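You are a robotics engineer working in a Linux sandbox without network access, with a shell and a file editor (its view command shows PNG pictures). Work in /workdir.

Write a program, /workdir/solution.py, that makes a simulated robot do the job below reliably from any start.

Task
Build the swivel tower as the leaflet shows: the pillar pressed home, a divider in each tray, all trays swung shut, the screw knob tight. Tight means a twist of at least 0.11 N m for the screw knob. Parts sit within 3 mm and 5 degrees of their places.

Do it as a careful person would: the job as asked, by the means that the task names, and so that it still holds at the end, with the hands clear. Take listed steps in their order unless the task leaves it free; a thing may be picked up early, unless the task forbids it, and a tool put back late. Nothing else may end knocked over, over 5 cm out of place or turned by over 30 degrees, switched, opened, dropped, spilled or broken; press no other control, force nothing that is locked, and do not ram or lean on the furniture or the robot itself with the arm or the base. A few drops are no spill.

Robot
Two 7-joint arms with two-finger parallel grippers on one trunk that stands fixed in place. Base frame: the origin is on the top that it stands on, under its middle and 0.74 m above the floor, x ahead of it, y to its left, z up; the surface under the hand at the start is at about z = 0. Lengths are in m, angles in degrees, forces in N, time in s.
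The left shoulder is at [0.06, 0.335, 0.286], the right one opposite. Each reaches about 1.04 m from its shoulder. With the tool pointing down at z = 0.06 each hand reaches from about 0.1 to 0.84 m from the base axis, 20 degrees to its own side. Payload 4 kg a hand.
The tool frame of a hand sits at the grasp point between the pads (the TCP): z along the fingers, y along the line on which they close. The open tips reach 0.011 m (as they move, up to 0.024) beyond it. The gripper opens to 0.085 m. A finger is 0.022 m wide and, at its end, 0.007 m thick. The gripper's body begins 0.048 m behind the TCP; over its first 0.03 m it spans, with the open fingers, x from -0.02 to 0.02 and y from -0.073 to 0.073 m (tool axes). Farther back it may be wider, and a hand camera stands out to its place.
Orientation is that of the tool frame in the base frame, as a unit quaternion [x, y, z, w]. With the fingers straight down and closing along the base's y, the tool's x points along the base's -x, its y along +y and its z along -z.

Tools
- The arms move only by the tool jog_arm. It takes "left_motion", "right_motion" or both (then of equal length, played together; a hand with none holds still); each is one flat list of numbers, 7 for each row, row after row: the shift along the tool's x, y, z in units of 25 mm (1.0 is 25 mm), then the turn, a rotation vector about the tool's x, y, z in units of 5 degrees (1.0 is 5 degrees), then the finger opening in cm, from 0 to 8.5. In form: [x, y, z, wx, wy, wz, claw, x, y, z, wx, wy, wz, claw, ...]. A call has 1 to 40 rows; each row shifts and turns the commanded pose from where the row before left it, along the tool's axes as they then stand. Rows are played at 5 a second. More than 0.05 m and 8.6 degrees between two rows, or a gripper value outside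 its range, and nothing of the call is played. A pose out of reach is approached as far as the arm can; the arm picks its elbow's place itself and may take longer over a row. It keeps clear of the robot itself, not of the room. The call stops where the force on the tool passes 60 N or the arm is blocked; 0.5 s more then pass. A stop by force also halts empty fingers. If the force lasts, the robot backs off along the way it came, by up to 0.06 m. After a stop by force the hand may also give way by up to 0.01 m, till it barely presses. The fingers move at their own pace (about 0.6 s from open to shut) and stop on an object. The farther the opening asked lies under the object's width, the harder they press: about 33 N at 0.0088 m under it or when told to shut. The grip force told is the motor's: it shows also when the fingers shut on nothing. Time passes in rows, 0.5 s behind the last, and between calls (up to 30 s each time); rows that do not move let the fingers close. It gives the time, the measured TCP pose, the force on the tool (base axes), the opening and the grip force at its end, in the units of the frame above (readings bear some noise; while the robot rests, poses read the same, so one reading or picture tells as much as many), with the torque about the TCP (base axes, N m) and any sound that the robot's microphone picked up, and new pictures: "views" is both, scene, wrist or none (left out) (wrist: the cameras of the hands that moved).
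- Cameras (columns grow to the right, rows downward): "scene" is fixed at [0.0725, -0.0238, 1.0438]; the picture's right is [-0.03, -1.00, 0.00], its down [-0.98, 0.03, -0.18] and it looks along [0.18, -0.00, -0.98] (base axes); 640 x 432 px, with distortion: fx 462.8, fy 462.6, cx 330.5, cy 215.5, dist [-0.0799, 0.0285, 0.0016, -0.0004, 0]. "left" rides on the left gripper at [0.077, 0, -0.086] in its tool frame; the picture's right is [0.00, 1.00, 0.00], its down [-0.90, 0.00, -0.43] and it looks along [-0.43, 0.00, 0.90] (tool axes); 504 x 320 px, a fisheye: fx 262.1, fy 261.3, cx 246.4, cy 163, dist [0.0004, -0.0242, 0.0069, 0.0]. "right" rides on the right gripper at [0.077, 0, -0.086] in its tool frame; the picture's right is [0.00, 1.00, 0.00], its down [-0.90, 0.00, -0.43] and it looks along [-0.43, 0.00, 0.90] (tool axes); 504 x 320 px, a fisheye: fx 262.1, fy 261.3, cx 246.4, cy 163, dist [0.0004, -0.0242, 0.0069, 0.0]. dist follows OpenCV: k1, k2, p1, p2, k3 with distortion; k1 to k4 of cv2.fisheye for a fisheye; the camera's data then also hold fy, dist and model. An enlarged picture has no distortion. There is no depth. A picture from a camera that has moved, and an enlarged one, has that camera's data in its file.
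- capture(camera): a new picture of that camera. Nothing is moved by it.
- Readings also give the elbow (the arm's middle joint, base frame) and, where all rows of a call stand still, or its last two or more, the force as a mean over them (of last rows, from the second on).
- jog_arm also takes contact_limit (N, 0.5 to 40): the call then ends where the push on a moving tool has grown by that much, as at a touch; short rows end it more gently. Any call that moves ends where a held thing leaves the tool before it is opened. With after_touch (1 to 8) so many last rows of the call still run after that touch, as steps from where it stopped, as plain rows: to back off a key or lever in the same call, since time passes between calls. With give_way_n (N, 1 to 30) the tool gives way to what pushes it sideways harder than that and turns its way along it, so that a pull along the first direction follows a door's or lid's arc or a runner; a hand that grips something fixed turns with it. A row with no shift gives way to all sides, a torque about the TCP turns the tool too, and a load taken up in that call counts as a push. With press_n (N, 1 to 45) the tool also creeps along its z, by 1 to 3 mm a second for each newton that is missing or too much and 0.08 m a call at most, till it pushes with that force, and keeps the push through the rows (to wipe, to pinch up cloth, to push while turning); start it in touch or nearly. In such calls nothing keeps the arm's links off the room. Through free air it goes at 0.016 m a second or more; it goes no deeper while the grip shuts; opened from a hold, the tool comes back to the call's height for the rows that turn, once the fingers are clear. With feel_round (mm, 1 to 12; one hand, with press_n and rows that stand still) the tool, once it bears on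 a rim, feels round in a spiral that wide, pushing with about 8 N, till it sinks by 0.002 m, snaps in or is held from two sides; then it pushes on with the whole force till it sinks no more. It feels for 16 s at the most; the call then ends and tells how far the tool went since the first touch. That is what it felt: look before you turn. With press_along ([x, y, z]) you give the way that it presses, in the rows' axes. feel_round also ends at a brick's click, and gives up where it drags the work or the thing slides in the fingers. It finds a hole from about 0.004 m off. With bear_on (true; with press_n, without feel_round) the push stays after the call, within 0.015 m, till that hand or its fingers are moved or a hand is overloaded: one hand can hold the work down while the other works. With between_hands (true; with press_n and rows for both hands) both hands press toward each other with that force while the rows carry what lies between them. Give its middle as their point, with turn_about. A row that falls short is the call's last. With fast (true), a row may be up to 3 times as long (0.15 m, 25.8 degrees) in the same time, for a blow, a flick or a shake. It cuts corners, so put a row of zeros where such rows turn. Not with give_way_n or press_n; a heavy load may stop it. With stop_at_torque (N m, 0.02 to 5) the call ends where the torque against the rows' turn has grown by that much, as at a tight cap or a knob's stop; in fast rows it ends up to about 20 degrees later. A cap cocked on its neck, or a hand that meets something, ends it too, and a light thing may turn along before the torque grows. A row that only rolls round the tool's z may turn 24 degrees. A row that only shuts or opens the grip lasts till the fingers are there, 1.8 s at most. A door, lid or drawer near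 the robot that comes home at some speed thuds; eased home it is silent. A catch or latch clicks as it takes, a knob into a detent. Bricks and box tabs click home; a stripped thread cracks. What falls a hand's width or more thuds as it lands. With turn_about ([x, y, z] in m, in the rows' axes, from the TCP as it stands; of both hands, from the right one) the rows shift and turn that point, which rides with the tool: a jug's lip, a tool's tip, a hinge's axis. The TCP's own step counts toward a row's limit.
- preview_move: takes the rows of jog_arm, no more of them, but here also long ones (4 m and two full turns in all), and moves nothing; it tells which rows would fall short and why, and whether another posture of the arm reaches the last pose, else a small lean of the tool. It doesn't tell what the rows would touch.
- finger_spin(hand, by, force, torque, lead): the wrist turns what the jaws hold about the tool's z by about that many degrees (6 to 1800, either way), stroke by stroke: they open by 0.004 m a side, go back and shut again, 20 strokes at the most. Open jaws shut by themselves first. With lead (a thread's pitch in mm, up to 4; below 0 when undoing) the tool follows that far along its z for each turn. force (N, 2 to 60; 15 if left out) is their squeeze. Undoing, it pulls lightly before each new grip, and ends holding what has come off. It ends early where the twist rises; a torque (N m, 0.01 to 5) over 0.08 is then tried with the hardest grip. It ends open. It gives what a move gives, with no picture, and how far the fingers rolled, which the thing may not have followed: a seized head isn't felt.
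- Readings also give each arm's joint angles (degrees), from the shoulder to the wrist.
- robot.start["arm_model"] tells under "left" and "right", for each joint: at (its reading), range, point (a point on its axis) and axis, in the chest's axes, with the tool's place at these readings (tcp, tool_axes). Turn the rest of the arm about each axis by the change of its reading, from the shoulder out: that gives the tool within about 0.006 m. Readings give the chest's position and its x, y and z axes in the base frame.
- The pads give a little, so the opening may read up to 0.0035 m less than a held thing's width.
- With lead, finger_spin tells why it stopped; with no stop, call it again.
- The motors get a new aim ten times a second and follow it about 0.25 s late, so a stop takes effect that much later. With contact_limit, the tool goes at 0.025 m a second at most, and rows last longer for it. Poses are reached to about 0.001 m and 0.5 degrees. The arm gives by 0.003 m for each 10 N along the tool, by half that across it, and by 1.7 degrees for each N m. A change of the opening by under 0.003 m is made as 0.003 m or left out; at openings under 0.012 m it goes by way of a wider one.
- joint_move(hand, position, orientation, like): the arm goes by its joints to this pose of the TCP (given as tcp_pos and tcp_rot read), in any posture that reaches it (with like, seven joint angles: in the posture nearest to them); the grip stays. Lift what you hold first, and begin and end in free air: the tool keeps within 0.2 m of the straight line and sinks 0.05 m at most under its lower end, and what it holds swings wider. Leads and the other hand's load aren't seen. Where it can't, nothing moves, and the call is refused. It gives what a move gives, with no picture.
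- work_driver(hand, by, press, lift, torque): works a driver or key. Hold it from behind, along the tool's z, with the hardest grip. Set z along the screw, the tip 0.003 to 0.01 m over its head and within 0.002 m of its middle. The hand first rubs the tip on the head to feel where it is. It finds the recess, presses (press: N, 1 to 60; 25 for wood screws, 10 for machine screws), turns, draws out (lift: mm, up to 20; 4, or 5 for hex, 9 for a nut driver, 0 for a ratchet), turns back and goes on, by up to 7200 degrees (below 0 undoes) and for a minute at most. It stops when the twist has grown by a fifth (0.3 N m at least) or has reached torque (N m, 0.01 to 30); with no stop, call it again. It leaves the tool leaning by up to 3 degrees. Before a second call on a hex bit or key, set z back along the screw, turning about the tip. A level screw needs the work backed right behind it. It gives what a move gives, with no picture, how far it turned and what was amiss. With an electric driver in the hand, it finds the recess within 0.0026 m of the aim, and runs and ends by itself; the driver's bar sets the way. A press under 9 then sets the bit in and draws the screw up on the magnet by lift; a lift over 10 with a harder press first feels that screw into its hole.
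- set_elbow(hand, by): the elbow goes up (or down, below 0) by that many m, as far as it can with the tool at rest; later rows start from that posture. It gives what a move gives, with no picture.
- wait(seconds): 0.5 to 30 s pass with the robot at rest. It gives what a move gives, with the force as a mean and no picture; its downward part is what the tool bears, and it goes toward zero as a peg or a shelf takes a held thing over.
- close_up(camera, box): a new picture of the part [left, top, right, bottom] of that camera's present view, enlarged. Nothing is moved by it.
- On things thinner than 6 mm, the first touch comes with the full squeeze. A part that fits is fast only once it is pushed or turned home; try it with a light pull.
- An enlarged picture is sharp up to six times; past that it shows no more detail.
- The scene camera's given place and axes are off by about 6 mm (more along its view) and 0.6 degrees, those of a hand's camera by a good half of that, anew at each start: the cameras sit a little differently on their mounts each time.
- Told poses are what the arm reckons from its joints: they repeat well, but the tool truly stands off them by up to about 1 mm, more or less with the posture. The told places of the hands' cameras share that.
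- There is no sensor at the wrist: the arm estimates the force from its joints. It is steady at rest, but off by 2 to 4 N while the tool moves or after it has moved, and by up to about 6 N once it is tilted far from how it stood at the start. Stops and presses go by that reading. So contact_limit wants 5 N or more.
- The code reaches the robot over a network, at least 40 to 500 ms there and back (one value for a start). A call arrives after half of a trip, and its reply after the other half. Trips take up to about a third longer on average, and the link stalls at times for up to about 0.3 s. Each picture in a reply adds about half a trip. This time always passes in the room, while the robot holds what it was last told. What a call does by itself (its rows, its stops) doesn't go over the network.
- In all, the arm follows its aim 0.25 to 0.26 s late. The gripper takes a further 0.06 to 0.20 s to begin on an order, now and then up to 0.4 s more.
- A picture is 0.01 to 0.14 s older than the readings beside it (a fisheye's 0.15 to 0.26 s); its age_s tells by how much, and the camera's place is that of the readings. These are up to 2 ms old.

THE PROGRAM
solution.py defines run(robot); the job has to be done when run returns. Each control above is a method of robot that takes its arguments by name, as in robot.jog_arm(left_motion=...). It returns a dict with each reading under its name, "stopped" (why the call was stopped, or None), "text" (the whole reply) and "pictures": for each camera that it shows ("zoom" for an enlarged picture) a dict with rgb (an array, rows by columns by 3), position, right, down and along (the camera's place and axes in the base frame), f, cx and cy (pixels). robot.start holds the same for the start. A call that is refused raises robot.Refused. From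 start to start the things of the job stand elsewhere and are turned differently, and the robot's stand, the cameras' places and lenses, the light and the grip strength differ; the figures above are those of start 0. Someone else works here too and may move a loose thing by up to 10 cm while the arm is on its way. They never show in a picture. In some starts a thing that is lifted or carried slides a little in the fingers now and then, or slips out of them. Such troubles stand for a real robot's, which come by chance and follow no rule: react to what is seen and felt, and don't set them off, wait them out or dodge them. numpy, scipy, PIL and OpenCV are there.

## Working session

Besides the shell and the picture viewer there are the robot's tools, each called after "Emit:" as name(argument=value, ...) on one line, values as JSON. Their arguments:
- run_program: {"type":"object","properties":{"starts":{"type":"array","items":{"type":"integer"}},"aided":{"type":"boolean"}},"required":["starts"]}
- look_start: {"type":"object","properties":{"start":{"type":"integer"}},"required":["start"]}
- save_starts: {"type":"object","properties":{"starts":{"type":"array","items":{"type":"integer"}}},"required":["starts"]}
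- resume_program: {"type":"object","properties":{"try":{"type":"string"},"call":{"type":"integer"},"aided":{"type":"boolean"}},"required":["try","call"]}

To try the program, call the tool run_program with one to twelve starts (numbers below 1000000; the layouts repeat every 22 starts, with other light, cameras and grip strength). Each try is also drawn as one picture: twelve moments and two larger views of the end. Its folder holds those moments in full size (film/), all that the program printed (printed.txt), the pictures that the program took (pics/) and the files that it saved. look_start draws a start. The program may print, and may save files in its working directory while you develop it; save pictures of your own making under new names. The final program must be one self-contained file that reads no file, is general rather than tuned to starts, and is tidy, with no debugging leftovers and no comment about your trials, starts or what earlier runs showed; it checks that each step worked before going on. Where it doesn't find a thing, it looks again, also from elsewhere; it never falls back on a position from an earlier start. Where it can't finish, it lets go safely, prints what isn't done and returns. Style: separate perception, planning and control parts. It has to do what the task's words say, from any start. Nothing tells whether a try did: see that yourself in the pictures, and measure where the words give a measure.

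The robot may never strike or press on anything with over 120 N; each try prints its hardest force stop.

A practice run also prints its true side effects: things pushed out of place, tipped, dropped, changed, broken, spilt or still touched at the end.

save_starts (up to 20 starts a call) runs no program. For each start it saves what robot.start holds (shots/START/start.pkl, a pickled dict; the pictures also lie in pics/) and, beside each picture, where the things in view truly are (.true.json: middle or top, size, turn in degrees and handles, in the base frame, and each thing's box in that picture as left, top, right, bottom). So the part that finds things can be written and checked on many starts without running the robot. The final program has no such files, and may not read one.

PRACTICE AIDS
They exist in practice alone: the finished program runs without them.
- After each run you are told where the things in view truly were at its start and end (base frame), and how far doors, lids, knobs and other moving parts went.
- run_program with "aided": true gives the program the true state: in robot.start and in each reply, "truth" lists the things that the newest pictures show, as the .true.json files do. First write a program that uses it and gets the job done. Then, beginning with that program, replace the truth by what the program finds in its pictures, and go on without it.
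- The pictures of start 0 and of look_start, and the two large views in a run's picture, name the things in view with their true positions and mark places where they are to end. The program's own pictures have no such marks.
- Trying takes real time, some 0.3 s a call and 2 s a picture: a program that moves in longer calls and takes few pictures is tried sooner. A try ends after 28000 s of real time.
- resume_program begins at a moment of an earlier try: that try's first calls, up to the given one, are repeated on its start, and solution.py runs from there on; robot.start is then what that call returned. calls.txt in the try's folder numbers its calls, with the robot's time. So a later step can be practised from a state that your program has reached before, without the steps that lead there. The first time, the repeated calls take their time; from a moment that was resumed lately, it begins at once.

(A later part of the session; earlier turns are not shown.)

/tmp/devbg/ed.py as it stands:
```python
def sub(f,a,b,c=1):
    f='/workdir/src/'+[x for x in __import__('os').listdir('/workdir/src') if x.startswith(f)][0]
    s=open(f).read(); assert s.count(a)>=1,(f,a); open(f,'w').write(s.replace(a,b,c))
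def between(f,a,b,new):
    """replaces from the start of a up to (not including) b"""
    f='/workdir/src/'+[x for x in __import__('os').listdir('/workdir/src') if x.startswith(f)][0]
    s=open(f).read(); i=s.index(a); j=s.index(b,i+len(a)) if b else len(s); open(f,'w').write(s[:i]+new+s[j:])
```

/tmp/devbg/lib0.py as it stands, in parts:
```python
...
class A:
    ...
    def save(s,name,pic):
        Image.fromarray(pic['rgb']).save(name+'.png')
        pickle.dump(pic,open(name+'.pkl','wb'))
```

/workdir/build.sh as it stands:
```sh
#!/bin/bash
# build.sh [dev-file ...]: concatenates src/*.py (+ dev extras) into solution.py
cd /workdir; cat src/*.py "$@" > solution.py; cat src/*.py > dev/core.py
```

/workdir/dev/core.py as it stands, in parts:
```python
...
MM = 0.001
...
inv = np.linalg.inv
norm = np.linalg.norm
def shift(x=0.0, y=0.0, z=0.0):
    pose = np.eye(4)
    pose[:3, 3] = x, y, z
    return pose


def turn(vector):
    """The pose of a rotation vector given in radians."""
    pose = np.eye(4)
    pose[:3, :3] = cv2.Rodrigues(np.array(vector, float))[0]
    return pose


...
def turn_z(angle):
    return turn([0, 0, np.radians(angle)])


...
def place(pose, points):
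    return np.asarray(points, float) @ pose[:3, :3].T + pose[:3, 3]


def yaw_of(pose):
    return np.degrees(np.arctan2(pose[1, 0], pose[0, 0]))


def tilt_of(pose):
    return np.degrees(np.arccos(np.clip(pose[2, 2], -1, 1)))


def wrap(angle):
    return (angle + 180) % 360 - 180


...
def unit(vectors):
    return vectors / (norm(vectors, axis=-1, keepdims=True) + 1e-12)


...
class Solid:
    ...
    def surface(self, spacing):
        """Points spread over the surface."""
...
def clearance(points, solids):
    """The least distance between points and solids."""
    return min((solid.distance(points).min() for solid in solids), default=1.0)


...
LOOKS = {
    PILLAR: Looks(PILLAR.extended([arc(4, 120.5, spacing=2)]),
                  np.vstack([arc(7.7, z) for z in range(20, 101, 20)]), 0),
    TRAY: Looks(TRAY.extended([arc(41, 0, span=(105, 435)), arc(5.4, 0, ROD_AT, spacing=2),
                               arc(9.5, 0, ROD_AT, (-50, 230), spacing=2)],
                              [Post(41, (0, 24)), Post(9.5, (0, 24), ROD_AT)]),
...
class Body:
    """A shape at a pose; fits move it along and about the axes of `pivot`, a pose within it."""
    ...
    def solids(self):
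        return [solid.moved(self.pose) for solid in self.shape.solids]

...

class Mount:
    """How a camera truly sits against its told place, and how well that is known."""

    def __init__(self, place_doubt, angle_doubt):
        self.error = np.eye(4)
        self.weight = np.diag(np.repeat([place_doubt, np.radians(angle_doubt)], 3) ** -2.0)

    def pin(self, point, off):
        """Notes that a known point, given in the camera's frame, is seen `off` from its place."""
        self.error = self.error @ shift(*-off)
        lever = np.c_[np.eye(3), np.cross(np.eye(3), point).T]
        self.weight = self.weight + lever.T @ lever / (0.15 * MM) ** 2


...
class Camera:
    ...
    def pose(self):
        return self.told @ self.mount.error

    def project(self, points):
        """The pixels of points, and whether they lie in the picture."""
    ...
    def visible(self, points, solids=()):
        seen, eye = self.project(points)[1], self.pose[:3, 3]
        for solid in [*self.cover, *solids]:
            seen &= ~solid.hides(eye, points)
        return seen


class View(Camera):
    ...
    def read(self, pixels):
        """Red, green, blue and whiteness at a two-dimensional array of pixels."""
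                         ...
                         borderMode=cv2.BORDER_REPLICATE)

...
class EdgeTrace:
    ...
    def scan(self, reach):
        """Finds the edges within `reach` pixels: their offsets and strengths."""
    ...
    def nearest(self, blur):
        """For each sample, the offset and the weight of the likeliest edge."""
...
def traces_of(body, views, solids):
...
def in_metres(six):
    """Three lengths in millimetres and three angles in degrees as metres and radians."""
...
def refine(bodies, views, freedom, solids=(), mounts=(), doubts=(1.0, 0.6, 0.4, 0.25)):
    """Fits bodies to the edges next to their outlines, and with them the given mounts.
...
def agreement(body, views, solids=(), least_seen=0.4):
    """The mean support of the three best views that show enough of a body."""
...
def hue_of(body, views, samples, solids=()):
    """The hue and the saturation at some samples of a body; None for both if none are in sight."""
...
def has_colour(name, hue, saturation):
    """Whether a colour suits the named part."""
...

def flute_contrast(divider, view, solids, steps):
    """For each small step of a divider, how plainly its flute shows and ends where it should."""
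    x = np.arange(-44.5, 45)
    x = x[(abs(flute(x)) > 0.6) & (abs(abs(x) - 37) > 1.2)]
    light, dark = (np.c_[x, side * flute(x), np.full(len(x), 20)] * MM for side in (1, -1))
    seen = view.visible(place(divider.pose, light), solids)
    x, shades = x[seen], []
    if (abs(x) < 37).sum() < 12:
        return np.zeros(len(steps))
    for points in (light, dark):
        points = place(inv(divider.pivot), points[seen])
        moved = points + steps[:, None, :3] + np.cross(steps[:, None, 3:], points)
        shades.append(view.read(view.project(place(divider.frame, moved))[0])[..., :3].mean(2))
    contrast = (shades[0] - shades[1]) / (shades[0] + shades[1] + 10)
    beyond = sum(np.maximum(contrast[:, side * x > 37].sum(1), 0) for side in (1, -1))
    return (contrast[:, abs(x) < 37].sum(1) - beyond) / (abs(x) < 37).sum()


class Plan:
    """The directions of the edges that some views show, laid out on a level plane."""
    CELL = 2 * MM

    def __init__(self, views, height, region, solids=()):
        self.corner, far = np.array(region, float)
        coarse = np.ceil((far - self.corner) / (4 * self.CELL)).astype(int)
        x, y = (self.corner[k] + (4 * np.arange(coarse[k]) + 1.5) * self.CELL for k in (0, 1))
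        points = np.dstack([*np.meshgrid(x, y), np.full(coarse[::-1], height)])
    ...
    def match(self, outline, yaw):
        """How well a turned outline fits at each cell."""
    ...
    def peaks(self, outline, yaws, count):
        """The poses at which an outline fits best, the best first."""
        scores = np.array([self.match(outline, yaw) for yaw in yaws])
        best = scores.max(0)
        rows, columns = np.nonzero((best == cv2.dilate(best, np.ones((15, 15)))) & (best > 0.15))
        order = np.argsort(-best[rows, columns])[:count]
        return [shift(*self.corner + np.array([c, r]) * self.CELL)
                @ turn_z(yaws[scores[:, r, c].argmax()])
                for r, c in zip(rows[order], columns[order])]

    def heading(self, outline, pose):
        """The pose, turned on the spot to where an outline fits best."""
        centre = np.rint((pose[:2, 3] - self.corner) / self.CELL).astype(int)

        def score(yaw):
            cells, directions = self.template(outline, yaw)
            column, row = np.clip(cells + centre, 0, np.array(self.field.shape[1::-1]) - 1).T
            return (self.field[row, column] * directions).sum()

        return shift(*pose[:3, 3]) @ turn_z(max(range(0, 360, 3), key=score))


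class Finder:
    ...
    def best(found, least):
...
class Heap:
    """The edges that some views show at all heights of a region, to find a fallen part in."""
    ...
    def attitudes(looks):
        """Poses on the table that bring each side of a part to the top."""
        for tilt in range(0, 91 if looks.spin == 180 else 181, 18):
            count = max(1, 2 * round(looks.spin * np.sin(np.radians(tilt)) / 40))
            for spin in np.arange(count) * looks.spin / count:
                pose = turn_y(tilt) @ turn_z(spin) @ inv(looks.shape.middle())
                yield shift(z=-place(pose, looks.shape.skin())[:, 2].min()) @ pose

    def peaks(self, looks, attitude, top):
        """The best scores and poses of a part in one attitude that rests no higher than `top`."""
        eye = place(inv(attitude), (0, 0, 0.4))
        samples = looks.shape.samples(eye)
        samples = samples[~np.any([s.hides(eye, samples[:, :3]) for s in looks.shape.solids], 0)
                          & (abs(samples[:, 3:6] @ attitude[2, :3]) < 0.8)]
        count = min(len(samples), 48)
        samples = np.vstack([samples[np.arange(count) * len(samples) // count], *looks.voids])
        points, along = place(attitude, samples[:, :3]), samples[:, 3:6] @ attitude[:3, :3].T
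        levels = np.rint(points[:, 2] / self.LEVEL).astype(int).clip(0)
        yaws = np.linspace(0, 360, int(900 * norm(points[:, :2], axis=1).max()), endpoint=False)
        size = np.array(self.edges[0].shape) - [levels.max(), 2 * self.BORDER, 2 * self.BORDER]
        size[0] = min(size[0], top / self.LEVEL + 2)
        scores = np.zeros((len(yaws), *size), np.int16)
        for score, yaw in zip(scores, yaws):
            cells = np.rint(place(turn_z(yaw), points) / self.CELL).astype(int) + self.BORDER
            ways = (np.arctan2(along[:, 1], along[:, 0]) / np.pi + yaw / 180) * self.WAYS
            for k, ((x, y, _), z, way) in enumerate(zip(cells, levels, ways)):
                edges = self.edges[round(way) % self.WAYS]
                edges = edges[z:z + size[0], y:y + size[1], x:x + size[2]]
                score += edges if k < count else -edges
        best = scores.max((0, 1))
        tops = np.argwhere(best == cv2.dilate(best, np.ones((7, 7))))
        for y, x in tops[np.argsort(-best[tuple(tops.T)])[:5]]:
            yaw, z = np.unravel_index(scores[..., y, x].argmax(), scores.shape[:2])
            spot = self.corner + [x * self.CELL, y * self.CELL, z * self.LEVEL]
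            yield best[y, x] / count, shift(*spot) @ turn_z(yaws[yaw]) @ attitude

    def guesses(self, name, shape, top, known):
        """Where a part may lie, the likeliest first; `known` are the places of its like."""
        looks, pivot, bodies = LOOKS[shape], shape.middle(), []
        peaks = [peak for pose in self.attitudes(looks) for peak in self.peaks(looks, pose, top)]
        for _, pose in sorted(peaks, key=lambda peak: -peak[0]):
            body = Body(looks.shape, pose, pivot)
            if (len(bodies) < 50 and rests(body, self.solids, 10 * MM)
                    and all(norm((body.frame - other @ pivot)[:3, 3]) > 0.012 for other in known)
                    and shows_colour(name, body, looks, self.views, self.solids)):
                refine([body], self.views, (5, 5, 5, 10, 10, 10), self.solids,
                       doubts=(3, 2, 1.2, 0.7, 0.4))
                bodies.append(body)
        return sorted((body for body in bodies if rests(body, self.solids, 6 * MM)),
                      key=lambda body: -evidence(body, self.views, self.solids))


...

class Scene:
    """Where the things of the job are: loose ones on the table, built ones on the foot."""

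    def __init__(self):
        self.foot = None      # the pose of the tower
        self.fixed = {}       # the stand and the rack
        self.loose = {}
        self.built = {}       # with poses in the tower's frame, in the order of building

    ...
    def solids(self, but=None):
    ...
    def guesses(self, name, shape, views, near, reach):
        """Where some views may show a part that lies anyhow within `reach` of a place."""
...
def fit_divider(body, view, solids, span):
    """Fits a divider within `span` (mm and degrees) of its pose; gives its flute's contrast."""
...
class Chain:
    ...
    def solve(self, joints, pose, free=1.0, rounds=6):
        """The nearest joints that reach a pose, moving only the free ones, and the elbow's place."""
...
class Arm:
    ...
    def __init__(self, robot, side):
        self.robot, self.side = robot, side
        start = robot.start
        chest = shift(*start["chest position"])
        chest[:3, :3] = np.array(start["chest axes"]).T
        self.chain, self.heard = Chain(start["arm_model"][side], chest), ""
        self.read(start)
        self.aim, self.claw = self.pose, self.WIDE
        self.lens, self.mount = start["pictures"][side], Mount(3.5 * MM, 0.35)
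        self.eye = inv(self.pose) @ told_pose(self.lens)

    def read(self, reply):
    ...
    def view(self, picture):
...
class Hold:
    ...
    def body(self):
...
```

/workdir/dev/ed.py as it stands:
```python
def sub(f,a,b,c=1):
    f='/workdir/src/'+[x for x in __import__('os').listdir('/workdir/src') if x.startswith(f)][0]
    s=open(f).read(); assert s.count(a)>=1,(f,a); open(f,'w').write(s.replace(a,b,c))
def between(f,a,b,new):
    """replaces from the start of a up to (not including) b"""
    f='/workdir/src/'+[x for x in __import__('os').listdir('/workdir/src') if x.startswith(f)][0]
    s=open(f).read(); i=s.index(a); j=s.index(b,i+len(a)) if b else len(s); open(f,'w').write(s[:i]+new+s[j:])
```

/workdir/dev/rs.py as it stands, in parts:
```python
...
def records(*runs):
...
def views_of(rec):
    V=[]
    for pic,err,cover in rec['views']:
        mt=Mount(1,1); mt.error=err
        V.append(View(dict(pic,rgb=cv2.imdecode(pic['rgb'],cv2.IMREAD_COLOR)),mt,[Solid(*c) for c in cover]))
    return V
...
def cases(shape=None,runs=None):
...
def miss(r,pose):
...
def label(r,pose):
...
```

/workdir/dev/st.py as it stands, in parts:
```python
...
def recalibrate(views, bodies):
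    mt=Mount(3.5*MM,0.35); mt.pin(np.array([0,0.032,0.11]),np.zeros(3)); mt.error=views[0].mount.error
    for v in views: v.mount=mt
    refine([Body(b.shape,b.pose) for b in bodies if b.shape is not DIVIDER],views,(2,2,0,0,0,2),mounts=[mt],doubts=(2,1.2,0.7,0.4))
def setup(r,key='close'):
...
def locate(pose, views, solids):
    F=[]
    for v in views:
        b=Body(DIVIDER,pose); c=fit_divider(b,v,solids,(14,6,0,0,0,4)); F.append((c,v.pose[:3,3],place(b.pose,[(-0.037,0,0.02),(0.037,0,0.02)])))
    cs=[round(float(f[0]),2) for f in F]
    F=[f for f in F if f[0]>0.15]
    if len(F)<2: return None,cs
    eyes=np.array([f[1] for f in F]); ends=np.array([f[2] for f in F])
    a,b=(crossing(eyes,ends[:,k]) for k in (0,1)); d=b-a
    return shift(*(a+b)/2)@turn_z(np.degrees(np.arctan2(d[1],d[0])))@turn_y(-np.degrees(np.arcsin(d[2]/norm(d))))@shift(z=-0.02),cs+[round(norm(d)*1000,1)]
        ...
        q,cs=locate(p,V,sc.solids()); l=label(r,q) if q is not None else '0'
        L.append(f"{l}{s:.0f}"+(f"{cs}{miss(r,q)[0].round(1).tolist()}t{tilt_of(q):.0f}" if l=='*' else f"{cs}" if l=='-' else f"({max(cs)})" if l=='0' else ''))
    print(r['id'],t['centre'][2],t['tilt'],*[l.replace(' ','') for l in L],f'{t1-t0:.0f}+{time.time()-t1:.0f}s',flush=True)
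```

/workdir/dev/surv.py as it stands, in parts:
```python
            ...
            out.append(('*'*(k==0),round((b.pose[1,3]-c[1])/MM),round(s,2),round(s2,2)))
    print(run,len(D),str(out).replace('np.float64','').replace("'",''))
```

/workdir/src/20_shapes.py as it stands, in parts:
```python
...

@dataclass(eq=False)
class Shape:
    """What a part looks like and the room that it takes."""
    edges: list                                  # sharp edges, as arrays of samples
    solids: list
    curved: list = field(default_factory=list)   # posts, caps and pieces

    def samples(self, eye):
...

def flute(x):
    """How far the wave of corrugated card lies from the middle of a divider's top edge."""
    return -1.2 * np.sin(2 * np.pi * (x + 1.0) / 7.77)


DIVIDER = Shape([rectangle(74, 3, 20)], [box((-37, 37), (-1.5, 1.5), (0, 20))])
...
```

```bash
cd /workdir/dev; cat > sp.py <<'E'
from rs import *
def ends(body,view):
    x=np.arange(35.2,36.9,0.25); out=[]
    for xs in (x,-x-2):
        sh=[view.read(view.project(place(body.pose,np.c_[xs,s*flute(xs),np.full(len(xs),20)]*MM))[0][None])[0,:,:3] for s in (1,-1)]
        out.append(sh)
    return out
ims=[]; from util import save
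for r in records('hover'):
    v=views_of(r)[0]; b=Body(DIVIDER,r['pose']); c=fit_divider(b,v,[],(1,1,0,0,0,0.8))
    E=ends(b,v); f=lambda a,b:((a.mean(1)-b.mean(1))/(a.mean(1)+b.mean(1)+10)).mean()
    w=lambda a:(a[:,0]-a[:,2]).mean()
    print(r['run'],round(c,2),[round(float(f(*e)),2) for e in E],[round(float(w(e[0])-w(e[1]))) for e in E])
    x,y=np.meshgrid(np.arange(-45,45,0.125),np.arange(-4,4,0.125)); im=v.read(v.project(place(b.pose,np.dstack([x,y,20+0*x])*MM))[0])[...,:3].astype(np.uint8).copy()
    for e in(-37,37): im[:8,int((e+45)*8)]=(255,0,0)
    ims.append(im)
save(ims[::2],2)
E
python3 sp.py
```

```text
017_start1 0.58 [0.61, 0.25] [32, 10]
017_start1 0.58 [0.66, 0.1] [37, 4]
017_start1 0.59 [0.64, 0.11] [31, 3]
017_start1 0.59 [0.59, 0.16] [22, 6]
017_start1 0.58 [0.63, 0.17] [20, 14]
017_start10 0.58 [0.65, 0.18] [40, 9]
017_start10 0.59 [0.57, 0.17] [24, 6]
017_start10 0.58 [0.61, 0.15] [25, 6]
017_start3 0.57 [0.48, 0.02] [41, 1]
017_start3 0.58 [0.62, 0.04] [44, 3]
017_start3 0.58 [0.58, 0.1] [26, 4]
017_start3 0.58 [0.69, 0.11] [27, 14]
017_start3 0.58 [0.7, 0.2] [29, 14]
017_start4 0.58 [0.57, 0.09] [33, 5]
017_start4 0.58 [0.66, 0.16] [30, 8]
017_start4 0.58 [0.45, 0.06] [21, 2]
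017_start4 0.6 [0.71, 0.16] [20, 5]
017_start4 0.58 [0.69, 0.15] [21, 12]
017_start7 0.55 [0.62, 0.11] [56, 7]
017_start7 0.55 [0.65, 0.1] [51, 5]
017_start7 0.55 [0.61, 0.08] [35, 4]
017_start7 0.55 [0.64, 0.09] [22, 13]
017_start8 0.58 [0.66, 0.06] [38, 2]
017_start8 0.58 [0.64, 0.15] [30, 9]
017_start8 0.58 [0.67, 0.07] [36, 3]
017_start8 0.58 [0.67, 0.08] [30, 6]
017_start8 0.59 [0.63, 0.18] [23, 15]
017_start9 0.58 [0.63, 0.15] [35, 10]
017_start9 0.6 [0.59, 0.25] [25, 11]
```

View /workdir/dev/v.png

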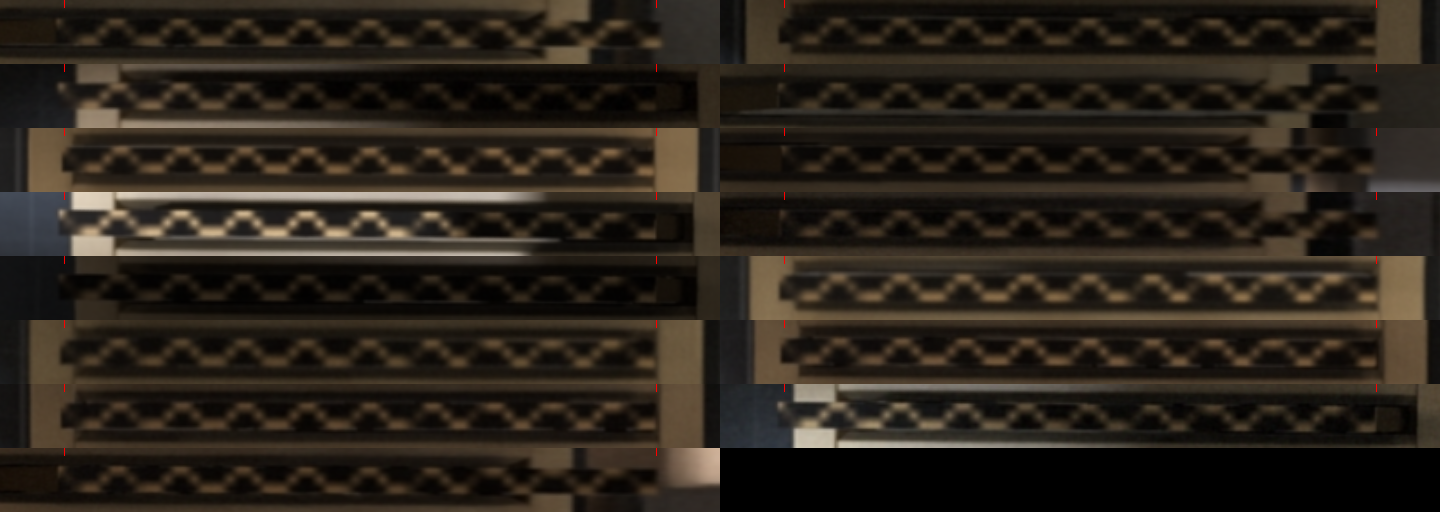

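```bash
cd /workdir/dev; cat > /tmp/e3.py <<'E'
from ed import *
sub('20','''def flute(x):
    """How far the wave of corrugated card lies from the middle of a divider's top edge."""
    return -1.2 * np.sin(2 * np.pi * (x + 1.0) / 7.77)
''','''CREST_AT, CREST_PITCH, CREST_COUNT = 0.94, 3.885, 19    # the middle crest of a divider's flute


def flute(x):
    """How far the wave of corrugated card lies from the middle of a divider's top edge."""
    return -1.2 * np.cos(np.pi * (x - CREST_AT) / CREST_PITCH)
''')
sub('30','''class Mount:
    """How a camera truly sits against its told place, and how well that is known."""

    def __init__(self, place_doubt, angle_doubt):
        self.error = np.eye(4)
        self.weight = np.diag(np.repeat([place_doubt, np.radians(angle_doubt)], 3) ** -2.0)
''','''@dataclass(eq=False)
class Mount:
    """How a camera truly sits against its told place, and how well that is known."""
    error: np.ndarray = field(default_factory=shift)
    weight: np.ndarray = field(
        default_factory=lambda: np.diag(in_metres([3.5] * 3 + [0.35] * 3) ** -2.0))
''')
sub('50','Mount(3.5 * MM, 0.35)','Mount()')
between('30','def flute_contrast','class Plan:','''def flute_shades(x, view, moved):
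    """How much lighter a divider's wave is than the hollow beside it, at some places along it.

    `moved` takes points from the divider's frame to where they are to be read.
    """
    light, dark = (view.read(view.project(moved(np.c_[x, side * flute(x), 20 + 0 * x] * MM))[0])
                   [..., :3].mean(2) for side in (1, -1))
    return (light - dark) / (light + dark + 10)


def flute_contrast(divider, view, solids, steps):
    """For each small step of a divider, how plainly its flute shows and ends where it should."""
    def moved(points):
        points = place(inv(divider.pivot), points)
        return place(divider.frame, points + steps[:, None, :3] + np.cross(steps[:, None, 3:], points))

    x = np.arange(-44.5, 45)
    x = x[(abs(flute(x)) > 0.6) & (abs(abs(x) - 37) > 1.2)]
    x = x[view.visible(place(divider.pose, np.c_[x, flute(x), 20 + 0 * x] * MM), solids)]
    if (abs(x) < 37).sum() < 12:
        return np.zeros(len(steps))
    contrast = flute_shades(x, view, moved)
    beyond = sum(np.maximum(contrast[:, side * x > 37].sum(1), 0) for side in (1, -1))
    return (contrast[:, abs(x) < 37].sum(1) - beyond) / (abs(x) < 37).sum()


def count_crests(divider, view):
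    """Moves a divider along its flute, turning it round with each crest, till the ends match."""
    crests = np.arange(-4 - CREST_COUNT // 2, 5 + CREST_COUNT // 2)
    contrast = sum(flute_shades(CREST_AT + crests * CREST_PITCH + off, view,
                                lambda points: place(divider.pose, points)[None])[0]
                   for off in (-0.5, 0, 0.5))
    count, middle = np.convolve(contrast, np.ones(CREST_COUNT), "valid").argmax() - 4, CREST_AT * MM
    divider.pose = (divider.pose @ shift(middle + count * CREST_PITCH * MM) @ turn_z(180 * count)
                    @ shift(-middle))


''')
E
PYTHONPATH=. python3 /tmp/e3.py; cd ..; ./build.sh; cd dev; sed -i 's/Mount(1,1)/Mount()/' rs.py d5.py; sed -i 's/Mount(3.5\*MM,0.35)/Mount()/' st.py; python3 - <<'E'
import re
s=open('st.py').read()
s=s.replace("c=fit_divider(b,v,solids,(14,6,0,0,0,4)); F.append((c,v.pose[:3,3],place(b.pose,[(-0.037,0,0.02),(0.037,0,0.02)])))",
"fit_divider(b,v,solids,(4,6,0,0,0,4)); count_crests(b,v); c=fit_divider(b,v,solids,(1,0.6,0,0,0,0.8)); E=place(b.pose,[(-0.034,0,0.02),(0.03588,0,0.02)]); F.append((c,v.pose[:3,3],E[::1 if b.pose[:3,0]@pose[:3,0]>0 else -1]))")
s=s.replace("if f[0]>0.15","if f[0]>0.25").replace("if l=='0' else ''","if l=='0' and max(cs)>0.2 else ''")
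open('st.py','w').write(s)
E
export OMP_NUM_THREADS=1; (python3 st.py 0 > /tmp/a.txt & python3 st.py 1 > /tmp/b.txt; wait); sort /tmp/a.txt /tmp/b.txt | sed 's/np.float64//g; s/ [+0][0-9]*\b//g'
```

```text
11.1.018 *165[0.55,0.49,0.54,(69.6)][0.7,-0.2,0.7]t0 *165[0.55,0.49,0.54,(70.4)][2.4,-0.3,-3.6]t0 1+3s
11.2.018 *143[0.55,0.5,0.55,(70.4)][2.9,-0.1,-3.8]t0 *143[0.55,0.5,0.55,(69.6)][1.2,0.0,0.6]t0 1+4s
13.3.018 *170[0.58,0.58,0.57,(69.6)][0.7,1.2,0.2]t0(0.25) 1+4s
13.4.01 *103[0.53,0.5,0.53,(71.9)][-0.0,2.7,-3.6]t0 -77[0.39,0.41,0.4,(72.3)] 1+2s
13.5.025 *150[0.57,0.58,0.57,(68.4)][-0.4,1.3,-0.0]t0 1+3s
14.0.024 *122[0.56,0.54,0.53,(68.6)][1.2,0.0,-0.0]t0 -55[0.0,0.35,0.48,(63.6)] -55[0.0,0.35,0.48,(63.6)] 1+4s
14.1.01 *110[0.51,0.5,0.49,(71.2)][0.5,0.8,-0.2]t0(0.21) 1+3s
14.2.018 *160[0.54,0.57,0.55,(69.6)][1.0,-0.3,0.2]t0(0.21)(0.21)(0.21) 1+4s
14.4.018 *147[0.54,0.55,0.54,(69.6)][0.9,0.0,0.7]t0 *147[0.54,0.55,0.54,(69.6)][0.9,0.0,0.7]t0(0.24)(0.23)(0.22) 1+3s
15.0.018 *154[0.53,0.47,0.52,(69.7)][2.1,1.2,0.2]t0 -53[0.4,0.46,0.56,(66.2)](0.46)(0.24) 1+3s
15.1.018 *147[0.53,0.46,0.52,(70.4)][3.3,1.2,-3.6]t0(0.24) 1+3s
16.0.018 *140[0.57,0.59,0.58,(69.6)][1.2,0.3,0.4]t0(0.24)(0.23)(0.23) 1+3s
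16.2.024 *109[0.57,0.59,0.58,(68.5)][1.7,0.2,0.3]t0(0.23)(0.23)(0.23)(0.31) -31[0.22,0.31,0.28,(69.7)](0.28) 1+3s
16.3.01 *100[0.53,0.52,0.52,(71.2)][-1.0,0.1,0.1]t0(0.23) 1+2s
16.4.024 *132[0.58,0.57,0.57,(68.6)][1.1,0.1,-0.1]t0 1+2s
17.1.018 18 *144[0.58,0.56,0.52,(69.8)][1.3,3.7,-0.5]t0 -131[0.54,0.56,0.57,(67.0)](0.56)(0.22) -46[0.22,0.28,0.27,(69.4)](0.22) 1+2s
17.3.01 17 *109[0.48,0.52,0.51,(71.1)][-2.4,2.2,0.5]t0 1+3s
17.4.012 3 *95[0.5,0.51,0.54,(70.8)][2.4,0.2,0.1]t1 -70[0.22,0.51,0.38,(76.3)] -70[0.22,0.51,0.38,(76.1)] 1+3s
17.5.024 -117[0.47,0.37,0.39,(67.9)] -117[0.47,0.37,0.39,(67.9)] *116[0.54,0.54,0.54,(68.5)][1.8,-0.6,0.3]t0 1+3s
18.1.018 18 *153[0.55,0.54,0.51,(69.7)][1.2,4.2,-0.0]t0 -102[0.54,0.5,0.0,(66.1)](0.28)(0.28) -33[0.35,0.33,0.0,(69.9)](0.24) 1+3s
18.2.01 *111[0.5,0.49,0.51,(71.2)][0.9,0.5,-0.0]t0(0.23) 1+2s
18.4.024 *131[0.57,0.56,0.54,(68.6)][1.0,0.5,0.0]t0(0.25)(0.26) 1+3s
19.0.01 *129[0.45,0.44,0.45,(71.1)][2.2,-0.2,0.0]t0 -80[0.41,0.32,0.33,(69.7)] -44[0.0,0.35,0.44,(67.8)] -44[0.0,0.35,0.44,(67.8)] 1+2s
19.1.018 *141[0.45,0.38,0.46,(70.4)][4.1,0.0,-4.0]t0 -94[0.32,0.32,0.41,(73.0)](0.31)(0.22) 1+2s
19.2.018 *119[0.46,0.4,0.48,(70.4)][3.3,-0.6,-4.0]t0(0.45)(0.45)(0.22) 1+3s
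19.3.018 *114[0.46,0.39,0.47,(70.4)][4.3,-0.6,-4.3]t0 -114[0.46,0.39,0.46,(71.5)] 1+3s
19.4.018 18 *131[0.36,0.45,0.43,(69.7)][1.7,3.1,-0.3]t0 *131[0.36,0.45,0.43,(69.7)][1.7,3.1,-0.3]t0 1+4s
```

```bash
cd /workdir/dev; cat > /tmp/e4.py <<'E'
from ed import *
between('30','def count_crests','class Plan:','''def count_crests(dividers, views):
    """Moves a divider, as fitted to each view, along its flute till the flute's ends match.

    A flute that is moved by one crest looks the same on a divider that is turned round.
    """
    crests = CREST_AT + CREST_PITCH * np.arange(-4 - CREST_COUNT // 2, 5 + CREST_COUNT // 2)
    contrast = sum(flute_shades(crests + off, view, lambda points: place(divider.pose, [points]))[0]
                   for divider, view in zip(dividers, views) for off in (-0.5, 0, 0.5))
    count = np.convolve(contrast, np.ones(CREST_COUNT), "valid").argmax() - 4
    for divider in dividers:
        divider.pose = (divider.pose @ shift((CREST_AT + count * CREST_PITCH) * MM)
                        @ turn_z(180 * count) @ shift(-CREST_AT * MM))


def summits(scores, width, count):
    """The rows and columns of the highest scores that have none higher next to them."""
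    tops = np.argwhere(scores == cv2.dilate(scores, np.ones((width, width))))
    return tops[np.argsort(-scores[tuple(tops.T)])[:count]]


''')
between('30','''        best = scores.max(0)
        rows, columns''','    def heading','''        return [shift(*self.corner + np.array([x, y]) * self.CELL)
                @ turn_z(yaws[scores[:, y, x].argmax()])
                for y, x in summits(scores.max(0), 15, count) if scores[:, y, x].max() > 0.15]

''')
sub('30','''        tops = np.argwhere(best == cv2.dilate(best, np.ones((7, 7))))
        for y, x in tops[np.argsort(-best[tuple(tops.T)])[:5]]:
''','''        for y, x in summits(best, 7, 5):
''')
between('30','    def guesses(self, name, shape, top, known)','class Scene:','''    def guesses(self, name, shape, top):
        """The fitted poses at which a part may lie."""
        looks, pivot, poses = LOOKS[shape], shape.middle(), []
        peaks = [peak for pose in self.attitudes(looks) for peak in self.peaks(looks, pose, top)]
        for _, pose in sorted(peaks, key=lambda peak: -peak[0]):
            body = Body(looks.shape, pose, pivot)
            if (len(poses) < 40 and rests(body, self.solids, 10 * MM)
                    and shows_colour(name, body, looks, self.views, self.solids)):
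                refine([body], self.views, (5, 5, 5, 10, 10, 10), self.solids,
                       doubts=(3, 2, 1.2, 0.7, 0.4))
                poses += [body.pose] * bool(rests(body, self.solids, 6 * MM))
        return poses


def flute_peaks(views, region, height):
    """The poses of upright dividers whose flutes some views may show near a height, best first."""
    xs, ys = (np.arange(*span, MM) for span in np.transpose(region))
    points = np.dstack([*np.meshgrid(xs, ys), np.full((len(ys), len(xs)), height)])
    shades = [np.log(view.read(view.project(points)[0])[..., :3].mean(2) + 15) for view in views]
    kernel, yaws, scores = np.zeros((75, 75)), np.arange(0, 180, 2.5), []
    kernel[38], kernel[36] = np.outer((1, -1), flute(np.arange(-37, 38)))
    for yaw in yaws:
        turned = cv2.warpAffine(kernel, cv2.getRotationMatrix2D((37, 37), -yaw, 1), (75, 75))
        scores.append(sum(cv2.dilate(cv2.filter2D(shade, -1, turned - turned.mean()),
                                     np.ones((7, 7))) for shade in shades))
    scores = np.array(scores)
    return [shift(xs[x], ys[y], height - 0.02) @ turn_z(yaws[scores[:, y, x].argmax()])
            for y, x in summits(scores.max(0), 9, 2000)]


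def in_line(pose, other):
    """Whether two dividers stand in one line, so that their flutes may be the same one."""
    ends = abs(place(inv(other) @ pose, [(-0.03, 0, 0.02), (0.03, 0, 0.02)]))
    return ends[:, 1].max() < 6 * MM and ends[:, 0].min() < 0.04 and ends[:, 2].max() < 0.02


def crossing(eyes, points):
    """The point nearest to the sight lines from some eyes through some points."""
    rays = unit(points - eyes)
    across = np.eye(3) - rays[:, :, None] * rays[:, None]
    return np.linalg.solve(across.sum(0), np.einsum("nij,nj->i", across, eyes))


def locate_flute(pose, views, solids):
    """Places a divider by its flute in two or more views; gives the flute's contrast and the pose."""
    for span in ((4, 6, 0, 0, 0, 4), (3, 6, 0, 0, 0, 2.4)):
        dividers = [Body(DIVIDER, pose) for _ in views]
        contrasts = np.array([fit_divider(*pair, solids, span) for pair in zip(dividers, views)])
        count_crests(dividers, views)
        pose = dividers[contrasts.argmax()].pose
    plain = contrasts > 0.25
    if plain.sum() < 2:
        return 0.0, pose
    eyes = np.array([view.pose[:3, 3] for view in views])[plain]
    first, last = (crossing(eyes, np.array([place(d.pose, (x, 0, 0.02)) for d in dividers])[plain])
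                   for x in (-0.037, 0.037))
    x, y, z = unit(last - first)
    return contrasts[plain].mean(), (shift(*(first + last) / 2) @ turn([0, 0, np.arctan2(y, x)])
                                     @ turn([0, -np.arcsin(z), 0]) @ shift(z=-0.02))


def standing_dividers(views, region, height, solids, known):
    """The dividers that show their flutes near a height, but for known ones, with their contrasts."""
    tried = []
    for pose in flute_peaks(views, region, height):
        if len(tried) < 4 and not any(in_line(pose, other) for other in known + tried):
            tried.append(pose)
    found = (locate_flute(pose, views, solids) for pose in tried)
    return [item for item in found if not any(in_line(item[1], other) for other in known)]


def spread(body):
    return np.vstack([solid.surface(5 * MM) for solid in body.solids()])


def rests(body, solids, leeway):
    """Whether a body lies on the table or on some solids, give or take a leeway."""
    points = spread(body)
    lowest = points[:, 2].min()
    return lowest > -leeway and min(lowest, clearance(points, solids)) < leeway


def shows_colour(name, body, looks, views, solids):
    return has_colour(name, *hue_of(body, views, looks.patches, [*solids, *body.solids()]))


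def stands_out(body, views, solids):
    """The share of a white outline along which the inside is clearly the whiter side."""
    found = [np.zeros(1)]
    for trace in traces_of(body, views, solids):
        out = trace.normal * (2 * MM * trace.white * norm(trace.pull, axis=1))[:, None]
        outer, inner = trace.view.read(trace.pixels + [out, -out])[..., 3]
        found.append(inner > 1.12 * outer)
    return np.concatenate(found).mean()


def evidence(body, views, solids):
    """How surely views show a body: the more of its outline they bear out, the surer."""
    found = [np.zeros(1)]
    for trace in traces_of(body, views, solids):
        blur = trace.blur(0.4 * MM)
        trace.scan(2 * blur.max())
        found.append(trace.nearest(blur)[1] - 0.35)
    found = np.concatenate(found)
    return found.sum() / np.sqrt(len(found))


''')
sub('30','''        for tilt in range(0, 91 if looks.spin == 180 else 181, 18):''','''        for tilt in range(36, 91, 18) if looks.spin == 180 else range(0, 181, 18):''')
E
PYTHONPATH=. python3 /tmp/e4.py; cd ..; ./build.sh; cd dev; cat > st2.py <<'E'
from rs import *; from st import setup
import core
for r in cases('DIVIDER')[int(sys.argv[1])::2]:
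    t=r['target']; V,sc=setup(r); c=np.array(t['centre'][:2]); t0=time.time(); so=sc.solids()
    known=[b.pose for b in sc.loose.values() if b.shape is DIVIDER]; reg=[c-0.12,c+0.12]
    F=sorted(core.standing_dividers(V,reg,0.027,so,known),key=lambda f:-f[0]); t1=time.time()
    L=[f"{label(r,p)}{s:.2f}"+(f"{miss(r,p)[0].round(1).tolist()}y{wrap(yaw_of(p)-t['yaw']):.0f}" if label(r,p)=='*' else '') for s,p in F if s>0]
    G=[Body(LOOKS[DIVIDER].shape,p,DIVIDER.middle()) for p in Heap(V,reg,so).guesses(r['name'],DIVIDER,0.039)]
    S=sorted([(evidence(b,V,so),stands_out(b,V,so),agreement(b,V,so,0.12),b) for b in G],key=lambda s:-s[0]); M=[]
    for l in '*+-':
        M+=[f"{l}{e:.1f}/{s:.2f}/{a:.2f}"+(f"{miss(r,b.pose)[0].round(1).tolist()}t{tilt_of(b.pose):.0f}" if l=='*' else '') for e,s,a,b in S if label(r,b.pose)==l and (l=='*' or s>0.5)][:1]
    print(r['id'],t['centre'][2],t['tilt'],*[l.replace(' ','') for l in L],'|',*[l.replace(' ','') for l in M],f'{t1-t0:.0f}+{time.time()-t1:.0f}s',flush=True)
E
export OMP_NUM_THREADS=1; (python3 st2.py 0 > /tmp/a.txt & python3 st2.py 1 > /tmp/b.txt; wait); sort /tmp/a.txt /tmp/b.txt
```

```text
11.0 0.017 90 | *8.5/1.00/0.86[-0.4,-0.4,-0.5]t90 -0.1/0.74/0.36 2+10s
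11.1 0.018 0 *0.53[-0.2,-0.3,0.7]y0 *0.53[-0.2,-0.2,0.7]y0 *0.53[-0.2,-0.2,0.7]y0 *0.53[-0.2,-0.2,0.7]y0 | 3+3s
11.2 0.018 0 +0.54 +0.54 +0.54 +0.54 | 3+6s
11.3 0.002 90 | *10.1/1.00/0.96[-0.6,-0.0,0.5]t90 +8.7/0.99/0.88 -0.2/0.70/0.36 3+11s
13.1 0.004 102 | *10.3/1.00/0.96[-0.9,1.4,0.1]t101 2+8s
13.2 0.004 104 | *10.4/1.00/0.97[0.1,1.4,0.8]t103 +7.4/0.85/0.84 -1.6/0.80/0.45 3+10s
13.3 0.018 0 *0.57[-0.2,1.2,0.2]y-0 *0.57[-0.2,1.2,0.2]y-0 *0.57[-0.2,1.2,0.2]y-0 *0.57[-0.2,1.2,0.2]y-0 | -3.7/0.80/0.57 2+6s
13.4 0.01 0 *0.53[-0.5,0.6,0.4]y-0 *0.53[-0.6,0.6,0.3]y-0 *0.52[-0.6,0.6,0.3]y-0 *0.52[-0.6,0.7,0.4]y-0 | *-1.1/0.51/0.29[-0.6,-0.3,6.6]t13 -1.5/0.64/0.48 2+9s
13.5 0.025 0 *0.57[-0.4,0.4,-0.1]y-0 *0.57[-0.4,0.4,-0.1]y-0 *0.57[-0.4,0.4,-0.1]y-0 *0.57[-0.4,0.4,0.1]y-0 | *-0.9/0.43/0.29[2.8,1.3,2.5]t41 -2.3/0.55/0.57 3+11s
14.0 0.024 0 *0.54[0.2,-0.1,-0.0]y0 *0.54[0.3,-0.1,-0.0]y0 *0.54[0.3,-0.1,-0.0]y0 *0.54[0.3,-0.0,-0.0]y0 | -0.4/0.56/0.37 3+7s
14.1 0.01 0 *0.50[-0.1,0.2,-0.0]y-0 *0.50[-0.2,0.1,0.3]y-0 *0.50[-0.1,0.2,-0.0]y-0 *0.50[-0.1,0.1,0.0]y-0 | *1.2/0.48/0.41[0.5,3.1,-1.2]t10 2+12s
14.2 0.018 0 *0.55[0.0,-0.3,0.2]y0 *0.55[0.0,-0.3,0.2]y0 *0.55[0.0,-0.3,0.2]y0 *0.55[0.0,-0.3,0.2]y0 | 3+7s
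14.3 0.002 90 +0.50 +0.50 +0.50 +0.50 | *9.6/1.00/0.92[0.0,-0.0,-0.1]t90 -0.3/0.65/0.38 2+10s
14.4 0.018 0 +0.55 +0.55 +0.55 +0.55 | 3+7s
15.0 0.018 0 *0.50[1.3,1.2,0.1]y-0 *0.50[1.3,1.2,0.1]y-0 *0.50[1.3,1.2,0.1]y-0 *0.50[1.3,1.2,0.1]y-0 | -4.5/0.80/0.62 3+9s
15.1 0.018 0 +0.52 +0.52 +0.52 +0.51 | -4.9/0.86/0.64 3+10s
15.2 0.002 90 +0.46 +0.46 +0.46 -0.32 | *10.0/0.99/0.95[1.0,1.1,-0.2]t90 -2.8/0.64/0.48 2+10s
15.3 0.002 90 | *9.8/1.00/0.94[0.6,0.3,0.4]t90 -2.1/0.79/0.48 3+9s
15.4 0.018 98 -0.47 -0.47 -0.47 -0.46 | *9.9/0.91/0.94[0.4,1.1,0.6]t97 +4.9/0.70/0.64 -4.2/0.63/0.60 2+10s
16.0 0.018 0 *0.58[0.3,0.4,0.2]y-0 *0.58[0.3,0.4,0.2]y-0 *0.58[0.3,0.3,0.4]y-0 *0.58[0.3,0.3,0.4]y-0 | 2+7s
16.1 0.002 90 -0.51 -0.51 -0.51 -0.51 | *9.8/0.98/0.93[-0.3,0.7,-0.5]t89 --0.4/0.73/0.33 2+12s
16.2 0.024 0 +0.58 +0.58 +0.58 +0.58 | 3+6s
16.3 0.01 0 *0.53[-0.1,0.2,0.1]y0 *0.53[-0.1,0.2,-0.3]y0 *0.53[-0.1,0.2,0.1]y0 *0.53[-0.1,0.2,-0.3]y0 | 3+9s
16.4 0.024 0 *0.58[0.2,0.1,0.0]y0 *0.58[0.2,0.1,0.0]y0 *0.58[0.2,0.2,0.0]y0 *0.58[0.2,0.1,-0.2]y0 | -5.0/0.85/0.71 2+5s
17.1 0.018 18 *0.55[0.4,3.7,-0.5]y-0 *0.55[0.4,3.7,-0.5]y-0 *0.55[0.4,3.7,-0.5]y-0 *0.55[0.4,3.7,-0.5]y-0 | *1.3/0.73/0.44[-0.1,2.7,-0.7]t35 --0.6/0.59/0.31 2+6s
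17.2 0.002 90 | *9.6/1.00/0.93[1.2,0.1,0.6]t90 -3.8/0.80/0.58 2+10s
17.3 0.01 17 *0.51[-2.8,1.6,0.5]y-0 *0.50[-2.8,1.6,0.5]y-0 *0.50[-2.9,1.4,0.5]y0 *0.50[-2.8,1.4,0.5]y0 | +10.3/1.00/0.97 -4.2/0.82/0.63 3+9s
17.4 0.012 3 +0.48 +0.48 +0.48 +0.48 | *-1.3/0.45/0.27[5.7,2.8,4.7]t13 +9.1/0.98/0.92 -0.4/0.69/0.37 2+10s
17.5 0.024 0 +0.43 +0.43 +0.43 +0.38 | -0.9/0.68/0.45 2+5s
18.0 0.002 90 | *9.2/0.94/0.94[-0.3,-0.5,1.5]t84 -1.6/0.75/0.43 3+12s
18.1 0.018 18 *0.53[0.3,4.2,-0.1]y0 *0.53[0.3,4.2,-0.1]y0 *0.53[0.3,4.2,-0.1]y0 *0.53[0.3,4.3,-0.1]y-0 | *4.2/0.82/0.67[-0.0,1.2,1.0]t18 --1.7/0.51/0.24 2+9s
18.2 0.01 0 *0.50[0.1,-0.1,0.4]y-1 *0.50[0.1,-0.1,0.4]y-0 *0.50[0.1,-0.2,0.4]y-0 *0.50[0.1,-0.1,0.5]y-0 | +8.7/0.96/0.93 -0.6/0.50/0.38 3+11s
18.3 0.021 98 +0.52 +0.52 +0.52 +0.52 | *9.9/0.97/0.94[-0.1,0.5,0.4]t97 -3.7/0.60/0.68 2+10s
18.4 0.024 0 +0.49 +0.49 +0.49 +0.49 | +4.9/0.82/0.77 -0.5/0.54/0.36 2+8s
19.0 0.01 0 *0.45[1.3,-0.2,0.0]y0 *0.45[1.3,-0.2,0.0]y0 *0.45[1.3,-0.2,0.0]y0 *0.45[1.3,-0.2,0.0]y0 | -2.4/0.73/0.51 3+11s
19.1 0.018 0 *0.43[1.6,0.1,-0.6]y-0 *0.43[1.6,0.1,-0.6]y-0 *0.43[1.6,0.1,-0.6]y-0 *0.43[1.6,0.1,-0.6]y-0 | -4.5/0.85/0.67 2+6s
19.2 0.018 0 +0.45 +0.45 +0.45 +0.45 | -4.7/0.87/0.65 3+9s
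19.3 0.018 0 +0.47 +0.47 +0.47 +0.47 | +1.6/0.61/0.45 -5.5/0.93/0.81 3+7s
19.4 0.018 18 +0.49 +0.49 +0.49 +0.49 | -5.3/0.89/0.78 3+11s
```

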